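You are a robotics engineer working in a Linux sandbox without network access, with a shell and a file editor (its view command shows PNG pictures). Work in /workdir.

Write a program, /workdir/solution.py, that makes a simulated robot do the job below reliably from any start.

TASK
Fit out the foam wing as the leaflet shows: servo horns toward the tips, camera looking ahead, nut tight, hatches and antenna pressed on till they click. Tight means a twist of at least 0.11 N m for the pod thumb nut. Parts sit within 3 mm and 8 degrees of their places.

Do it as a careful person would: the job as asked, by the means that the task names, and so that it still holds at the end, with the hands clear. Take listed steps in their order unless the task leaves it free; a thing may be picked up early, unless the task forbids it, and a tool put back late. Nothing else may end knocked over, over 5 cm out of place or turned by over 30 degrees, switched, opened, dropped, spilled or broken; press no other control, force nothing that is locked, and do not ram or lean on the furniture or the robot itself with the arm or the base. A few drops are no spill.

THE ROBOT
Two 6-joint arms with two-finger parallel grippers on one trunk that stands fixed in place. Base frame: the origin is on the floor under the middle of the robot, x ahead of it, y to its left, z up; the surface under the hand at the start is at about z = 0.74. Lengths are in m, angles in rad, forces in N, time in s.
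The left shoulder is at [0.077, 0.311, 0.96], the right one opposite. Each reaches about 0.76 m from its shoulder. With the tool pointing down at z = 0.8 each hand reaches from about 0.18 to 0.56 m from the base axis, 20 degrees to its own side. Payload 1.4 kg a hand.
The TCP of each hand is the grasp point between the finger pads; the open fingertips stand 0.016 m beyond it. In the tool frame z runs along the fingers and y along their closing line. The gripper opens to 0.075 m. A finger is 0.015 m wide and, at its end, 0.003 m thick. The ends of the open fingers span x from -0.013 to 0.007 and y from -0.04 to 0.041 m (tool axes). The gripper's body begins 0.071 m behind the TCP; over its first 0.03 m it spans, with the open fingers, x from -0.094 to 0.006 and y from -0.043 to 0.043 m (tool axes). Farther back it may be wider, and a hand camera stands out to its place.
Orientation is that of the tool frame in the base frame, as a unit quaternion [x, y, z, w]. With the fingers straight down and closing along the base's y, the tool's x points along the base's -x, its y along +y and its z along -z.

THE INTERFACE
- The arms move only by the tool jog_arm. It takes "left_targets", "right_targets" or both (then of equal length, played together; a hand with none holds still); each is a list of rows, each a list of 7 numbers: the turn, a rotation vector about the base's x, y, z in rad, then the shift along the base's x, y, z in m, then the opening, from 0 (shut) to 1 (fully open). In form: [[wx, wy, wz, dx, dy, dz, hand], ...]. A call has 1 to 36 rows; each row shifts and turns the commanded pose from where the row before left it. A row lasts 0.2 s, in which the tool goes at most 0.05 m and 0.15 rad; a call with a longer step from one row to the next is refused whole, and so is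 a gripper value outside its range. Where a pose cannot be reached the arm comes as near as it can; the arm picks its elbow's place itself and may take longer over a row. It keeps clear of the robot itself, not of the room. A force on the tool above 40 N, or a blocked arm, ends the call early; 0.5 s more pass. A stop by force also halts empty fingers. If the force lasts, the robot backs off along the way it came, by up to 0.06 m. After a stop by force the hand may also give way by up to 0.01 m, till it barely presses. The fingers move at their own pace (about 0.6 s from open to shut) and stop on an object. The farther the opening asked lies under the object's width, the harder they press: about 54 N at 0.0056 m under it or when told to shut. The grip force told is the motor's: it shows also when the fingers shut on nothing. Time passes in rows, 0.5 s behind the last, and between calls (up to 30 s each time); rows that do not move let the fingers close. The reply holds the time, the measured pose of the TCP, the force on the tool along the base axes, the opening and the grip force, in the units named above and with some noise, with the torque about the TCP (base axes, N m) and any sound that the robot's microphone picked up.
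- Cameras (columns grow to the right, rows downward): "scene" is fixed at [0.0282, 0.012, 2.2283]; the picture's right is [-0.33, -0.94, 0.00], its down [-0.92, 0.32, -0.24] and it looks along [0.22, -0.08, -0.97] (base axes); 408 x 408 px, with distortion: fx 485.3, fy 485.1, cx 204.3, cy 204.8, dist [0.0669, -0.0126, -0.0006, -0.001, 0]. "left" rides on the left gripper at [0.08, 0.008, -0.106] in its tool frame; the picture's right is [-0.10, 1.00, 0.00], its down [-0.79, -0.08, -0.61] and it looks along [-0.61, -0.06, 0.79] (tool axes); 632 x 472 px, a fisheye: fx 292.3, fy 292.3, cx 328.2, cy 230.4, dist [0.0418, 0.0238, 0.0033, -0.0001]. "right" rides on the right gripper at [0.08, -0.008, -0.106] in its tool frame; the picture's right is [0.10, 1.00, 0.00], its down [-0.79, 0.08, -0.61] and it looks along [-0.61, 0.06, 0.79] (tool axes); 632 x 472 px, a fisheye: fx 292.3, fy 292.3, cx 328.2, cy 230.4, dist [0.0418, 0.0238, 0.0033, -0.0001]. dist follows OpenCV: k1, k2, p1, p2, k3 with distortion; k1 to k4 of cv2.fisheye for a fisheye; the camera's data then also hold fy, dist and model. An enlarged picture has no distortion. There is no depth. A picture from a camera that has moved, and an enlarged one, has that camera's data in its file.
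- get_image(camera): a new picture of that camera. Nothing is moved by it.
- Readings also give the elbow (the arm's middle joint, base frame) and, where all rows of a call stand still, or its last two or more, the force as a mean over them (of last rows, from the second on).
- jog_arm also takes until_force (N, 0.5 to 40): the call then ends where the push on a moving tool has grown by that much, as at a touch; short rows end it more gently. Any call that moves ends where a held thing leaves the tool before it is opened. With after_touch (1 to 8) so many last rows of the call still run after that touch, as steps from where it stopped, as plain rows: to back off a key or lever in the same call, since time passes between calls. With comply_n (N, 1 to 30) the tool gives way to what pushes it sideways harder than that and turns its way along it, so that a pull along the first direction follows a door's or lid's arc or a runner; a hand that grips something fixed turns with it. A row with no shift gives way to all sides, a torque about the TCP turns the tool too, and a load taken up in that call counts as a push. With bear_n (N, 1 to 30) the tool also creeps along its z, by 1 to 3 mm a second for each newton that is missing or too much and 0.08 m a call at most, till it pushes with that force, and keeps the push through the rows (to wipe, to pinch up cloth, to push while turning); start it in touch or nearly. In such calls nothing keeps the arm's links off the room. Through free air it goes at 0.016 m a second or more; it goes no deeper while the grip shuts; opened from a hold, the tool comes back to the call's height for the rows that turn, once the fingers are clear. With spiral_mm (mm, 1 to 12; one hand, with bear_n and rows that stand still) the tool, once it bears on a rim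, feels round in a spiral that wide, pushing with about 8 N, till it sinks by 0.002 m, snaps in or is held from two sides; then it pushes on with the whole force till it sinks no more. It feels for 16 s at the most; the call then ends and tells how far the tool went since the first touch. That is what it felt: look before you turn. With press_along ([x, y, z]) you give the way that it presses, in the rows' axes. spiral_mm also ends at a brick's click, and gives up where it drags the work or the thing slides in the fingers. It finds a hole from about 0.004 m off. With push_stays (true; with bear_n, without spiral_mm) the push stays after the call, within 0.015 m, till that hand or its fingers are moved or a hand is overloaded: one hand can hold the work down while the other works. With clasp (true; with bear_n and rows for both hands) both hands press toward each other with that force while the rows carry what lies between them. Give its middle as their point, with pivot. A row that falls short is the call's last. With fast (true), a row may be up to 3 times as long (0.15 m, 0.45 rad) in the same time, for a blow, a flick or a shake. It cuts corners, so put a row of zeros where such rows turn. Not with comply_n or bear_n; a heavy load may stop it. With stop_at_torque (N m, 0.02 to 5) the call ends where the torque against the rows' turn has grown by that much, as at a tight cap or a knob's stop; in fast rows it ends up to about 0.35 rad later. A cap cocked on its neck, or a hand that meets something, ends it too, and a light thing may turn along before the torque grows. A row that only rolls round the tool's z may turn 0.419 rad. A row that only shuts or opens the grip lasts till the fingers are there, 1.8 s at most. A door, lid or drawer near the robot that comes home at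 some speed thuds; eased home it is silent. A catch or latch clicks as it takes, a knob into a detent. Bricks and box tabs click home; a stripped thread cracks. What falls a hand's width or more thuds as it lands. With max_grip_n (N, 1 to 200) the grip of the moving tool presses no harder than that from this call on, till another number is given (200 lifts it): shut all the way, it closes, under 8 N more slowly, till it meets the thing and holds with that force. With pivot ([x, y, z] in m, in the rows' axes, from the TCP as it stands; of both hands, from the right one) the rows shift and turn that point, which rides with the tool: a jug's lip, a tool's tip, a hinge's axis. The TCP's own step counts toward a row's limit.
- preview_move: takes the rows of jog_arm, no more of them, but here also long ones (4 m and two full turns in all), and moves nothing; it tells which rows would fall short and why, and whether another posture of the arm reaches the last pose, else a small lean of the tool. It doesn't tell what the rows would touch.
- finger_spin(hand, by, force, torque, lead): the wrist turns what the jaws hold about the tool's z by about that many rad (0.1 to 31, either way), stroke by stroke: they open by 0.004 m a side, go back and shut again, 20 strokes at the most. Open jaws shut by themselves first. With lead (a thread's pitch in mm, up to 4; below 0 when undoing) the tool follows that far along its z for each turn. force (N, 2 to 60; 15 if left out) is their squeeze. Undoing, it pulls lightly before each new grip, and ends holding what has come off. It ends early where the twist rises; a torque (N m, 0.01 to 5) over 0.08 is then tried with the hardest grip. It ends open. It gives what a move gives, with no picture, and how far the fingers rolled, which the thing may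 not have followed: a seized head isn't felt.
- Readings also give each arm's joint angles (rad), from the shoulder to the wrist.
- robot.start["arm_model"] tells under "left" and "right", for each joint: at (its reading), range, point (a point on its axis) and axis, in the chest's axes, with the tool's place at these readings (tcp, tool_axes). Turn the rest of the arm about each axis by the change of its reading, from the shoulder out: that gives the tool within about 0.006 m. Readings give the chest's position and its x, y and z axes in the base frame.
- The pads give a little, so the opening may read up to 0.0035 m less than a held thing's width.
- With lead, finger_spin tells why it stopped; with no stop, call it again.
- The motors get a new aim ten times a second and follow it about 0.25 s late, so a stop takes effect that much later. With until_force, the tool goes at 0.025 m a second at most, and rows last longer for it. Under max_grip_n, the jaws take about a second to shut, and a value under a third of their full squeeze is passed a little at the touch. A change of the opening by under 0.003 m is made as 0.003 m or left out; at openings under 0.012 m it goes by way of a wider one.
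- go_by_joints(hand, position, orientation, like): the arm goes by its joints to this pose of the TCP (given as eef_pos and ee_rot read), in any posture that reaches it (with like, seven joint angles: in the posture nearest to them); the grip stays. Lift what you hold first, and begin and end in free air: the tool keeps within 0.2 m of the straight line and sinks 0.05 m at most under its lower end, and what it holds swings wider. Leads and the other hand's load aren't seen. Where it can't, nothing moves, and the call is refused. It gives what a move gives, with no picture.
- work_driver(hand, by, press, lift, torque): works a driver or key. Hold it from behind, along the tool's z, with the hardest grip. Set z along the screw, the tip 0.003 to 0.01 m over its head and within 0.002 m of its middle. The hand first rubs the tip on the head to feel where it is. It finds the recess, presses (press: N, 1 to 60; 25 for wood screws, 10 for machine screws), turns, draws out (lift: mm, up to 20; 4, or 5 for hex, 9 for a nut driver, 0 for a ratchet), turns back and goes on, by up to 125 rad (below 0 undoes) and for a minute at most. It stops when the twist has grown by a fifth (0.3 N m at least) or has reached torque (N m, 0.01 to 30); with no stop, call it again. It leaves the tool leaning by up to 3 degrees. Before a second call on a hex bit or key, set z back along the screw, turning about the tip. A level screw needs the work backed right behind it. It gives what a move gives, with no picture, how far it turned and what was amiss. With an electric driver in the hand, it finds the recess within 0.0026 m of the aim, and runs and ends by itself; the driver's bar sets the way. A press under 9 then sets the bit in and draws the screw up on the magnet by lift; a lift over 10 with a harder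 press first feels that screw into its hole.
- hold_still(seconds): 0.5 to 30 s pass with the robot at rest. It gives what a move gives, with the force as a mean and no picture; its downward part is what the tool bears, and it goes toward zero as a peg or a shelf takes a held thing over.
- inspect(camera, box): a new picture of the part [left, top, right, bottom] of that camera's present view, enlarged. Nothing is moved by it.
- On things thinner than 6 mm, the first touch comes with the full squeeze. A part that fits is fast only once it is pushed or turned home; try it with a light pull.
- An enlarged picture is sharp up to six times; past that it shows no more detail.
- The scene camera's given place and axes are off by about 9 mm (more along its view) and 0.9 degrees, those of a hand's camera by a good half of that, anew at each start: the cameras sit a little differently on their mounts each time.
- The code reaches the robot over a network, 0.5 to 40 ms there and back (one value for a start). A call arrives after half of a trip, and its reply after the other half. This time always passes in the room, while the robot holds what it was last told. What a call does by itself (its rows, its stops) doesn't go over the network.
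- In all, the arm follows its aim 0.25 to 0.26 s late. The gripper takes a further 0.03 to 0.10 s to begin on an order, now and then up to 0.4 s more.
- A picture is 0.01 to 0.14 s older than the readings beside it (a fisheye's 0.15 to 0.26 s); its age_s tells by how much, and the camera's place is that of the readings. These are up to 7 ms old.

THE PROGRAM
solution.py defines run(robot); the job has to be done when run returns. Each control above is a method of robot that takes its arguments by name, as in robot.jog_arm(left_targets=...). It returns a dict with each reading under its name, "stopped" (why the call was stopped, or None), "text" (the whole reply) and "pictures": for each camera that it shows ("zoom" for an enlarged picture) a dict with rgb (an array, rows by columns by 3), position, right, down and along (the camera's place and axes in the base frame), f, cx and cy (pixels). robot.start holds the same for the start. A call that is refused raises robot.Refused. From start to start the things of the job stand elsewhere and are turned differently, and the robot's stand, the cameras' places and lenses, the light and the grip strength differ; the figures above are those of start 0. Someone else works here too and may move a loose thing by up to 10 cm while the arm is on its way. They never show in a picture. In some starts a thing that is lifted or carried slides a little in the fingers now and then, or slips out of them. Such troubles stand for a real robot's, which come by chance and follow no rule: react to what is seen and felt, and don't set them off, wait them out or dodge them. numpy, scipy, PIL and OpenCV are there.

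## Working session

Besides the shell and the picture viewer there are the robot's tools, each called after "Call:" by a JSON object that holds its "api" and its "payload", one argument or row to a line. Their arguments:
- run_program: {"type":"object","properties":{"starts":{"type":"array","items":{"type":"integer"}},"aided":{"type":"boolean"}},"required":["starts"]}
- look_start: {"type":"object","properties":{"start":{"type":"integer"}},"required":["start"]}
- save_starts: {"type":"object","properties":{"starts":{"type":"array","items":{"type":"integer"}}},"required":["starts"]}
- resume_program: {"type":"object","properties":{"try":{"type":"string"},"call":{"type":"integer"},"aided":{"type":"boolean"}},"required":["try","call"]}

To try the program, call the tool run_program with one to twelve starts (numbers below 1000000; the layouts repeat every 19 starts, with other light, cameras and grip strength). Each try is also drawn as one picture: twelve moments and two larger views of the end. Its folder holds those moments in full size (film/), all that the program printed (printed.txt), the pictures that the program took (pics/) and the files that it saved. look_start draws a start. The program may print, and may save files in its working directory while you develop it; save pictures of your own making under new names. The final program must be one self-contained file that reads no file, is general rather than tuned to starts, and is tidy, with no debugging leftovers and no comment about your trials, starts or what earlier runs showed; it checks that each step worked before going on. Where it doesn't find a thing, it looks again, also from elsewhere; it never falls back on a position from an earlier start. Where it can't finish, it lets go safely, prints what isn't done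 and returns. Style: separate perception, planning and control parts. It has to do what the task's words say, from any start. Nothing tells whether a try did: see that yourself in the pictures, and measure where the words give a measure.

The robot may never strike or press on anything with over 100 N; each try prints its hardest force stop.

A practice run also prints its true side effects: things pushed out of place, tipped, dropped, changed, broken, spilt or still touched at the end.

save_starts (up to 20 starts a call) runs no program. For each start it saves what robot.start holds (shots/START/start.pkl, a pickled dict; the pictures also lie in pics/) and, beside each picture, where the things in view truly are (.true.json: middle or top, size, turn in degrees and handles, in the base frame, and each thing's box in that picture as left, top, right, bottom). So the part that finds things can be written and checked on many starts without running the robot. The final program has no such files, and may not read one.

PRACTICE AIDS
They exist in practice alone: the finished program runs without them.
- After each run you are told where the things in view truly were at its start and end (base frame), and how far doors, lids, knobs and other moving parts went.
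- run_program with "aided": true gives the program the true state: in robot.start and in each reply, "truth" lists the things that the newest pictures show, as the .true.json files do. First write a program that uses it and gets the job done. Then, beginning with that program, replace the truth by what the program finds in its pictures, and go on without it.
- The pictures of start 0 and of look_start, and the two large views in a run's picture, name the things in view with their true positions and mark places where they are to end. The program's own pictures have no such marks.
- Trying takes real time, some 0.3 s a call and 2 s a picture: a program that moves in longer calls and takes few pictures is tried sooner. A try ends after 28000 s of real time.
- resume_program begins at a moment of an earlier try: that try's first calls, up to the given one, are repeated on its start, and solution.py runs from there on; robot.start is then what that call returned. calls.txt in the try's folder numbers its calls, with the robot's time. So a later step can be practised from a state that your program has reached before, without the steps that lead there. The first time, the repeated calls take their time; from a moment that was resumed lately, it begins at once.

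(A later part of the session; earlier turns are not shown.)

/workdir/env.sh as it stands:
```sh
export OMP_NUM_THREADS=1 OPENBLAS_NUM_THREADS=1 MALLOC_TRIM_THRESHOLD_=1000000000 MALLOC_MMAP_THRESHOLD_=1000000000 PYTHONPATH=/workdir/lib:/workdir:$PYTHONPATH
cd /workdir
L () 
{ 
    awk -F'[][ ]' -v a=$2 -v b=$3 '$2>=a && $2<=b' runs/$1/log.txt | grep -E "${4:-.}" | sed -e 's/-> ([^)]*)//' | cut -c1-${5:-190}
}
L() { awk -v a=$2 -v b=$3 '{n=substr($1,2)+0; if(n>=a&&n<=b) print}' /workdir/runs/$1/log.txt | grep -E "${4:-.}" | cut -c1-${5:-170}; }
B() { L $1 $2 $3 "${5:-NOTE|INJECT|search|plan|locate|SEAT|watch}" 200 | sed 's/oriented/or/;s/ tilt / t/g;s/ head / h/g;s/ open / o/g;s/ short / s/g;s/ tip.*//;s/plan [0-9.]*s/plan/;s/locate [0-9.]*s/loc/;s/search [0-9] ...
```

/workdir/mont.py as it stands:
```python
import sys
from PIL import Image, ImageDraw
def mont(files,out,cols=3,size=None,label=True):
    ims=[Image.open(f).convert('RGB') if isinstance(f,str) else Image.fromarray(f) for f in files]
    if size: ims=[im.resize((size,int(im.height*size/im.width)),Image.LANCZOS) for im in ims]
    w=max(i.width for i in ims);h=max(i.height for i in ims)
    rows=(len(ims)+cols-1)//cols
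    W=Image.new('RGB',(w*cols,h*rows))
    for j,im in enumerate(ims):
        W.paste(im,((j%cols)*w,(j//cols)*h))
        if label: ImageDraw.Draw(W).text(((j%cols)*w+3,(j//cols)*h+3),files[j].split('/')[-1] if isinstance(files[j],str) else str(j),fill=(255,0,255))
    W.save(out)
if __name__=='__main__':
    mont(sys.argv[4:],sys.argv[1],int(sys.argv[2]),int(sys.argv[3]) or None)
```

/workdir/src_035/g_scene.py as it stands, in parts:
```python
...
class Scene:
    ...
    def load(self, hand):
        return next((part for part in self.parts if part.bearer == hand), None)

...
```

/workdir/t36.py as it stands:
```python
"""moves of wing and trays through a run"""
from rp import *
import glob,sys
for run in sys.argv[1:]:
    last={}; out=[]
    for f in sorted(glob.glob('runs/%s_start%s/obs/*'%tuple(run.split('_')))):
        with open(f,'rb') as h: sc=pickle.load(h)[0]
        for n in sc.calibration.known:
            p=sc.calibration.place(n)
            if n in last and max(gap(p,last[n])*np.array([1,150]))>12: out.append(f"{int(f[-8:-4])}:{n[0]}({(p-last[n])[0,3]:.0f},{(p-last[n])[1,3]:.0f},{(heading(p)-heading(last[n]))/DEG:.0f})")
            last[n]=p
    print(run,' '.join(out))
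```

View /workdir/v/a.png

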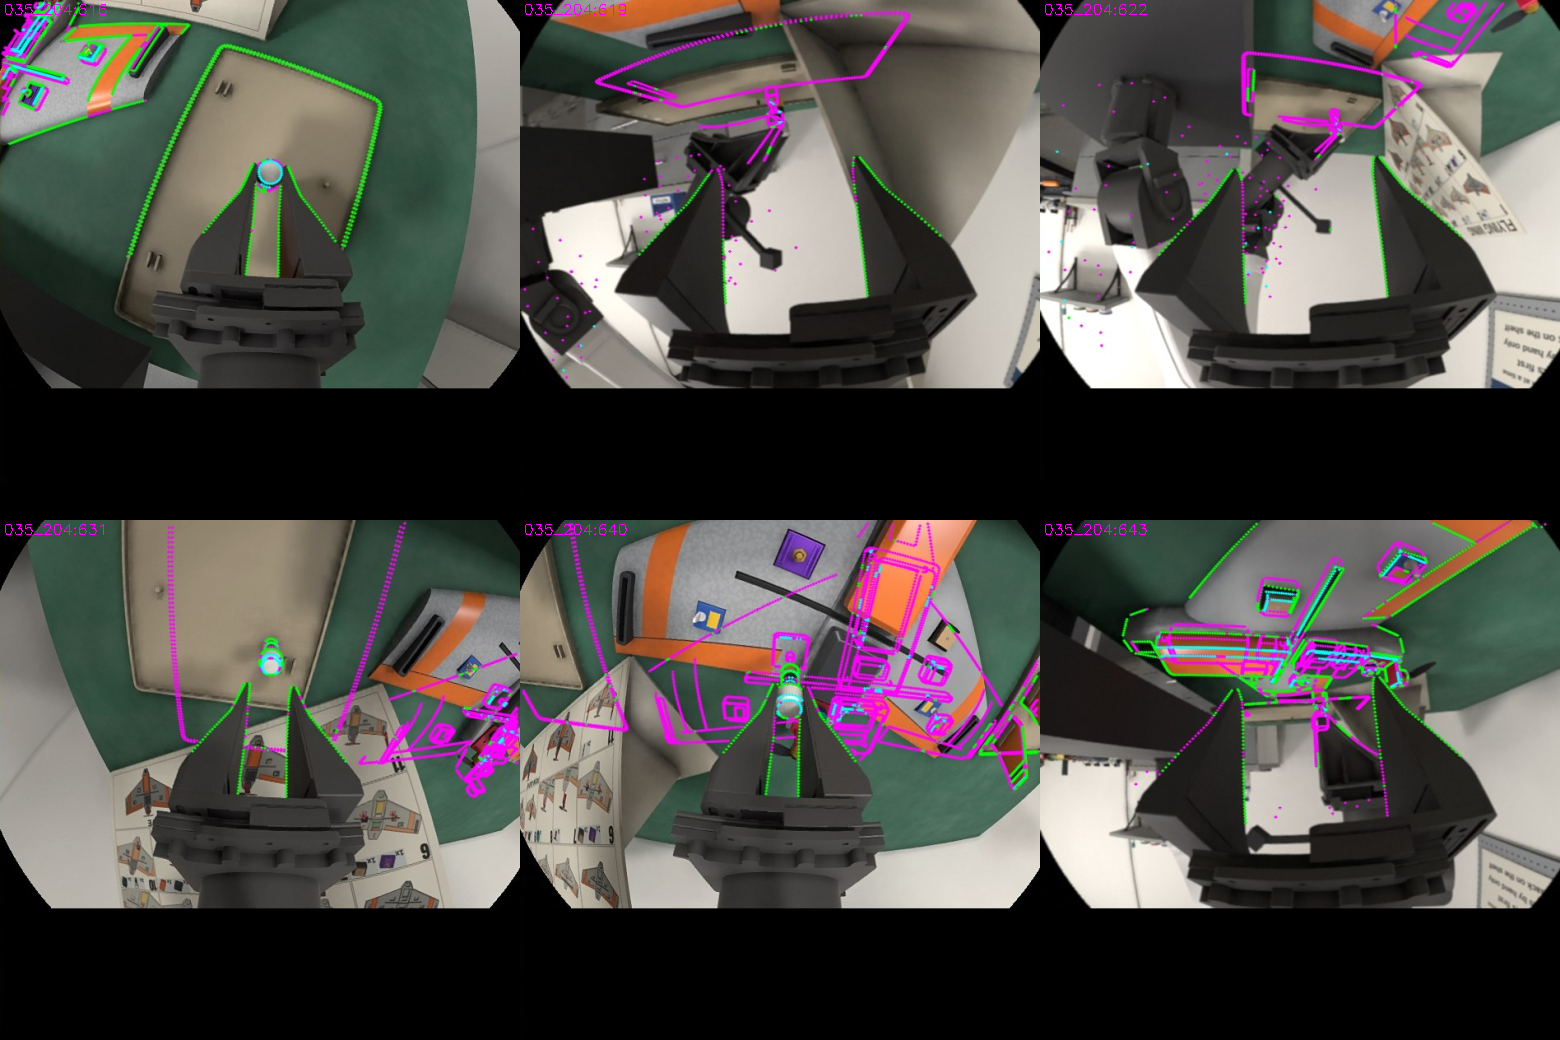

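```bash
cd /workdir; source env.sh; python3 - <<'EOF'
import json,glob
for k in (0,14):
    for f in glob.glob(f'shots/{k}/pics/*.true.json'):
        d=json.load(open(f)); print(f,type(d),[t['name'] for t in (d if isinstance(d,list) else d.get('things',[]))][-6:])
EOF
grep -l leaflet shots/*/pics/*.true.json | wc -l; grep -h -o '{[^{]*leaflet[^}]*}' shots/14/pics/*.true.json shots/0/pics/*.true.json | cut -c1-400; python3 mont.py v/a.png 4 408 $(for k in 200 202 203 204 205 208 209 211; do echo runs/035_start$k/pics/000_scene.png; done)
```

```text
shots/0/pics/000_scene.true.json <class 'dict'> ['servo', 'wing fin', 'wing fin', 'motor pod', 'nose hatch', 'tail hatch']
shots/0/pics/000_right.true.json <class 'dict'> ['servo', 'wing fin', 'wing fin', 'motor pod', 'nose hatch', 'tail hatch']
shots/0/pics/000_left.true.json <class 'dict'> ['servo', 'wing fin', 'wing fin', 'motor pod', 'nose hatch', 'tail hatch']
shots/14/pics/000_scene.true.json <class 'dict'> ['servo', 'wing fin', 'wing fin', 'motor pod', 'nose hatch', 'tail hatch']
shots/14/pics/000_right.true.json <class 'dict'> ['servo', 'wing fin', 'wing fin', 'motor pod', 'nose hatch', 'tail hatch']
shots/14/pics/000_left.true.json <class 'dict'> ['servo', 'wing fin', 'wing fin', 'motor pod', 'nose hatch', 'tail hatch']
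0
```

View /workdir/v/a.png

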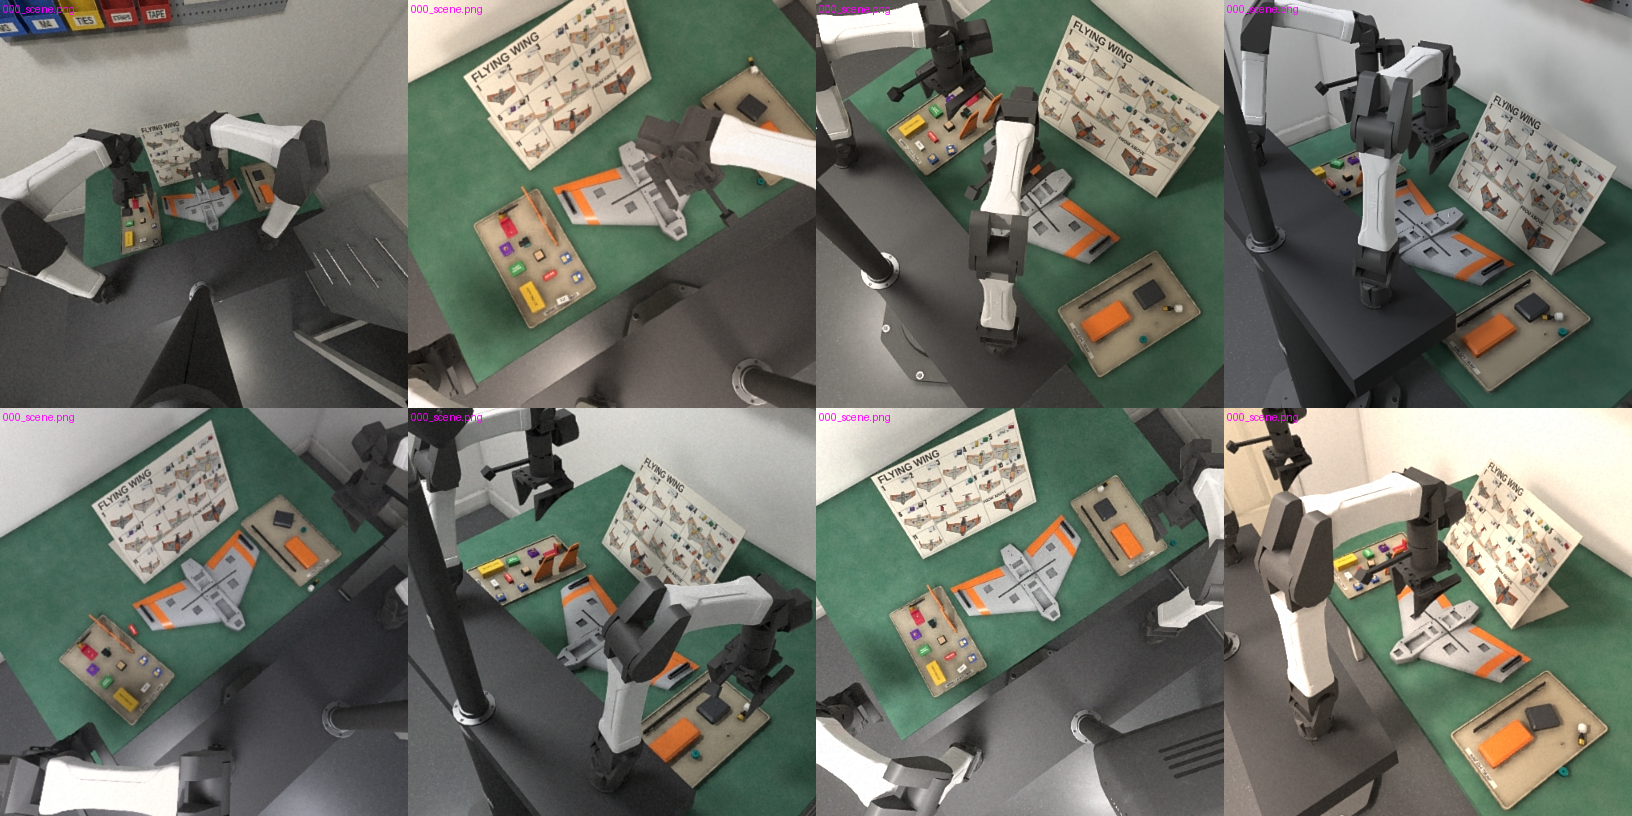

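```bash
cd /workdir; source env.sh; python3 mont.py v/a.png 4 408 $(ls runs/035_start204/film/*.png | sed -n '1,2p;9,12p') runs/035_start204/an/0004.jpg; cat runs/035_start204/printed.txt | head -5; L 035_start204 0 20 . 150
```

```text
NOT DONE []
[1 3s] R 10r (-40.1 -371.7 -38.9) -> (265.2 -509.3 963.1) F (0.2 -0.2 1.1) w74.9    
[2 4s] L 2r (-12.3 -81.4 -1.1) -> (290.8 60.4 959.8) F (-1.3 0.9 -0.6) w74.9    
[4 4s] look L NO WING (0.0 0.0 0.0 | 0.0 0.0 0.0)
[5 9s] L 4r (17.4 133.4 -22.0) -> (294.8 193.4 938.2) F (-0.2 0.0 0.0) w74.9    
[8 9s] look L wing (3.2 -2.2 1.6 | -0.4 0.0 0.3)
[8 9s] search 16s servo:0.63 servo:0.61 batte:0.47 autop:0.73 recei:0.49 motor:0.71 trans:0.65 satel:0.00 pod:0.73 camer:0.66 fin:0.72 fin:0.71
[9 20s] L 7r (-61.1 145.4 -50.1) -> (231.2 331.5 883.1) F (-0.2 -0.3 1.6) w74.9    
[12 20s] look L wing (-1.9 1.5 -0.4 | -0.2 0.2 -0.3)
[12 20s] search 1s servo:0.63 servo:0.61 batte:0.76 autop:0.73 recei:0.49 motor:0.71 trans:0.65 satel:0.58 pod:0.73 camer:0.66 fin:0.72 fin:0.71
[13 27s] L 15r (19.9 179.8 75.8) -> (261.7 506.4 959.2) F (0.4 -0.7 -0.5) w74.9    
[14 30s] R 12r (24.7 448.7 -2.7) -> (286.2 -56.0 957.1) F (-1.6 -0.9 -0.3) w74.9    
[16 30s] look R wing (-15.9 -7.5 -1.3 | -0.8 -1.3 -2.5)
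[17 34s] R 10r (-1.9 -392.2 -36.1) -> (287.0 -448.5 919.7) F (1.0 -0.5 0.2) w74.9    
[20 34s] look R wing (5.6 -2.5 2.8 | 0.6 -0.3 -0.3)
[20 34s] search 2s spar:0.87 nut:0.73 tail :0.75 nose :0.77 anten:0.67*
```

View /workdir/v/a.png

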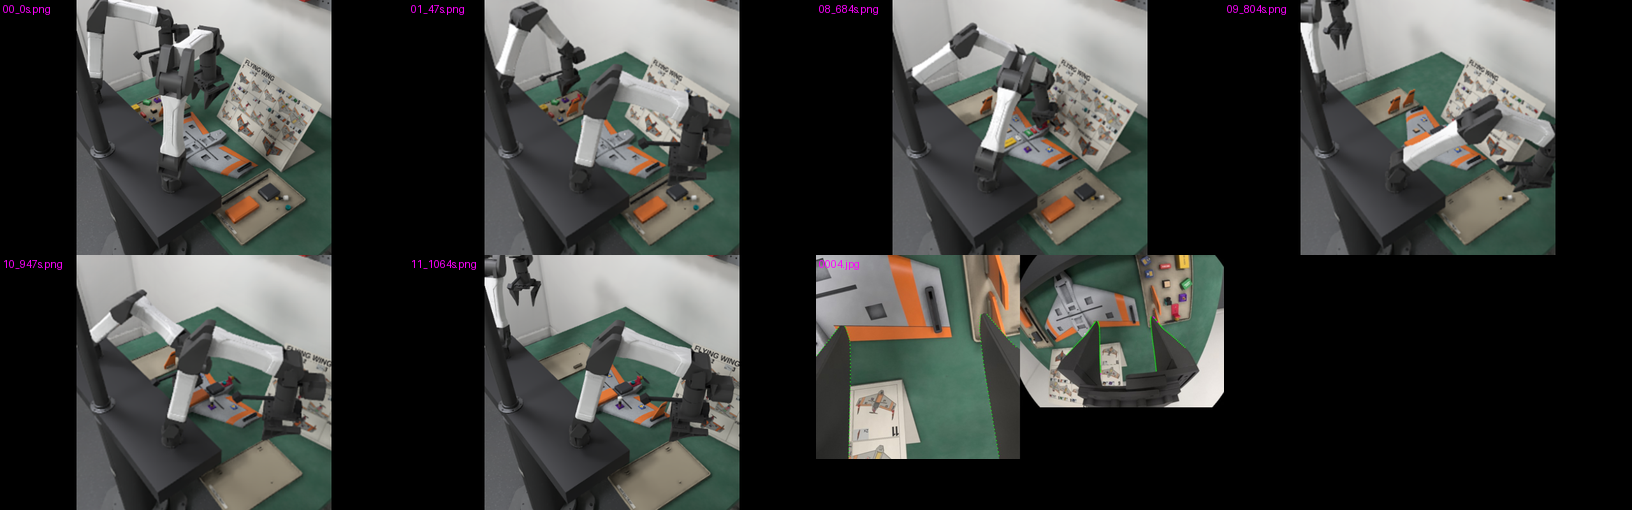

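```bash
cd /workdir; source env.sh; sed -n 1,119p src/e_search.py; grep -n "^class View" -A48 src/d_fit.py
```

```text
# ======================================================================================
# Perception: searching a view for the wing, the trays and the parts
# ======================================================================================


@dataclass
class View:
    """The pictures that one hand's camera took from one place."""
    pictures: list
    camera: np.ndarray          # the camera's pose in the base frame, as well as it is known
    blockers: list              # the hand and its load, as (shape, pose in the camera's frame, margin)
    hand: str = None
    read: np.ndarray = None     # the tool's pose as the arm read it

    def behind(self, things):
        """The same view, less what these (shape, pose) cover."""
        extra = [(shape, inv(self.camera) @ frame, 0) for shape, frame in things]
        return View(self.pictures, self.camera, self.blockers + extra, self.hand, self.read)

    def colours(self, points, blur=0.7):
        """The colours at points of the base frame, and whether these are in sight."""
        local = apply(inv(self.camera), points).reshape(-1, points.shape[-2], 3)
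        colours, shown = np.zeros(local.shape, np.float32), np.zeros(local.shape[:2], bool)
        for picture in sorted(self.pictures, key=lambda picture: picture.focal[0]):
            holds = picture.holds(local, 1)
            colours[holds] = picture.sample(local, blur)[holds]
            shown |= holds
        return colours.reshape(points.shape), (shown & self.unblocked(local)).reshape(points.shape[:-1])

    def free(self):
        """A map over the directions of sight: 1 where the blockers leave the view free."""
        mask = np.ones((640, 640), np.uint8)
        for shape, frame, _ in self.blockers:
            for solid in shape.solids:
                ends = solid.corners[solid.edges[:, :2]]
                points = np.vstack([ends[:, 0] + t * (ends[:, 1] - ends[:, 0]) for t in (0, 0.3, 0.7, 1)])
                cv2.fillConvexPoly(mask, cv2.convexHull(sight_map(apply(frame, points)).round().astype(np.int32)), 0)
        return cv2.erode(mask, None)

    def unblocked(self, local):
        return cv2.remap(self.free, sight_map(local), None, cv2.INTER_NEAREST) > 0

    def fit(self, shape, frame, covariance, reaches, blockers=(), prior=None):
        """Like fit_shape, with all poses in the base frame."""
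        back = inv(self.camera)
        blockers = self.blockers + [(other, back @ place, margin) for other, place, margin in blockers]
        fit = fit_shape(self.pictures, shape, back @ frame, covariance, reaches, blockers,
                        None if prior is None else back @ prior)
        fit.frame = self.camera @ fit.frame
        return fit


def sight_map(points):
    rays = unit(points)
    return (320 + 420 * rays[..., :2] / (1 + rays[..., 2:])).astype(np.float32)


WORK_AREA = (40, 860, -800, 800)
CELL = 5.0


def table_grid(height, cell):
    """Points on a level plane over the work area; rows run along x and columns along y."""
    x, y = np.meshgrid(np.arange(*WORK_AREA[:2], cell), np.arange(*WORK_AREA[2:], cell), indexing="ij")
    return np.stack([x, y, np.full_like(x, height)], -1)


def top_view(view, height, cell=CELL):
    colours, shown = view.colours(table_grid(height, cell), 1.0)
    return colour_features(colours), shown


def best_placement(evidence, patterns, headings):
    """Slides and turns patterns over maps of evidence; gives the best pose on the table and its score."""
    size, best = len(patterns[0]), (np.eye(4), -1.0)
    for angle in headings:
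        spin = cv2.getRotationMatrix2D((size // 2, size // 2), np.degrees(angle), 1)
        score = sum(cv2.filter2D(layer.astype(np.float32), -1, cv2.warpAffine(pattern, spin, (size, size)),
                                 borderType=cv2.BORDER_CONSTANT) for layer, pattern in zip(evidence, patterns))
        row, column = np.unravel_index(score.argmax(), score.shape)
        if score[row, column] > best[1]:
            best = shift(WORK_AREA[0] + row * CELL, WORK_AREA[2] + column * CELL, TABLE) @ turn(Z, angle), score[row, column]
    return best


def pattern_grid(radius):
    steps = np.arange(-int(radius / CELL), int(radius / CELL) + 1) * CELL
    return np.meshgrid(steps, steps, indexing="ij")


def balanced(inside, outside):
    return (inside / inside.sum() - outside / outside.sum()).astype(np.float32)


def search_wing(view):
    """A rough pose of the wing from its foam and its orange stripes, with a score up to 1."""
    x, y = pattern_grid(270)
    span = np.abs(y)
    body = (span < 220) & (x > leading_edge(span)) & (x < trailing_edge(span)) | (span < 22) & (np.abs(x) < 140)
    orange = body & (span > 52) & ((x > hinge_line(span)) | (np.abs(span - 173) < 13))
    around = cv2.dilate(body.astype(np.uint8), None, iterations=4) > body
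    features, shown = top_view(view, TABLE + 14)
    evidence = [colour_match(features, colour) * shown for colour in ("foam", "orange")]
    patterns = [balanced(body & ~orange, around) / 2, balanced(orange, (body | around) & ~orange) / 2]
    return best_placement(evidence, patterns, np.arange(-180, 180, 7.5) * DEG)


def search_tray(view, wing, side):
    """A rough pose of a tray on one side of the wing from its outline, with a score up to 1."""
    x, y = pattern_grid(200)
    inset = np.minimum(TRAY.high[0] - np.abs(x), TRAY.high[1] - np.abs(y))
    features, shown = top_view(view, TABLE + RIM)
    shown &= side * apply(inv(wing), table_grid(TABLE, CELL))[..., 1] > 0
    evidence = (colour_match(features, "tray") - colour_match(features, "table")) * shown
    pattern = balanced((inset > 0) & (inset < 20), (inset < 0) & (inset > -20)) / 2
    return best_placement([evidence], [pattern], np.arange(-90, 90, 5) * DEG)
```

```bash
cd /workdir; wc -l src/*.py; ls runs | tail -5
```

```text
   102 src/a_base.py
   160 src/b_shapes.py
   371 src/c_catalogue.py
   206 src/d_fit.py
   284 src/e_search.py
   141 src/f_calibration.py
   429 src/g_scene.py
   175 src/h_arm.py
   644 src/i_plan.py
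   186 src/j_arm.py
   739 src/k_job.py
  3437 total
035_start208
035_start209
035_start210
035_start211
036_start209
```

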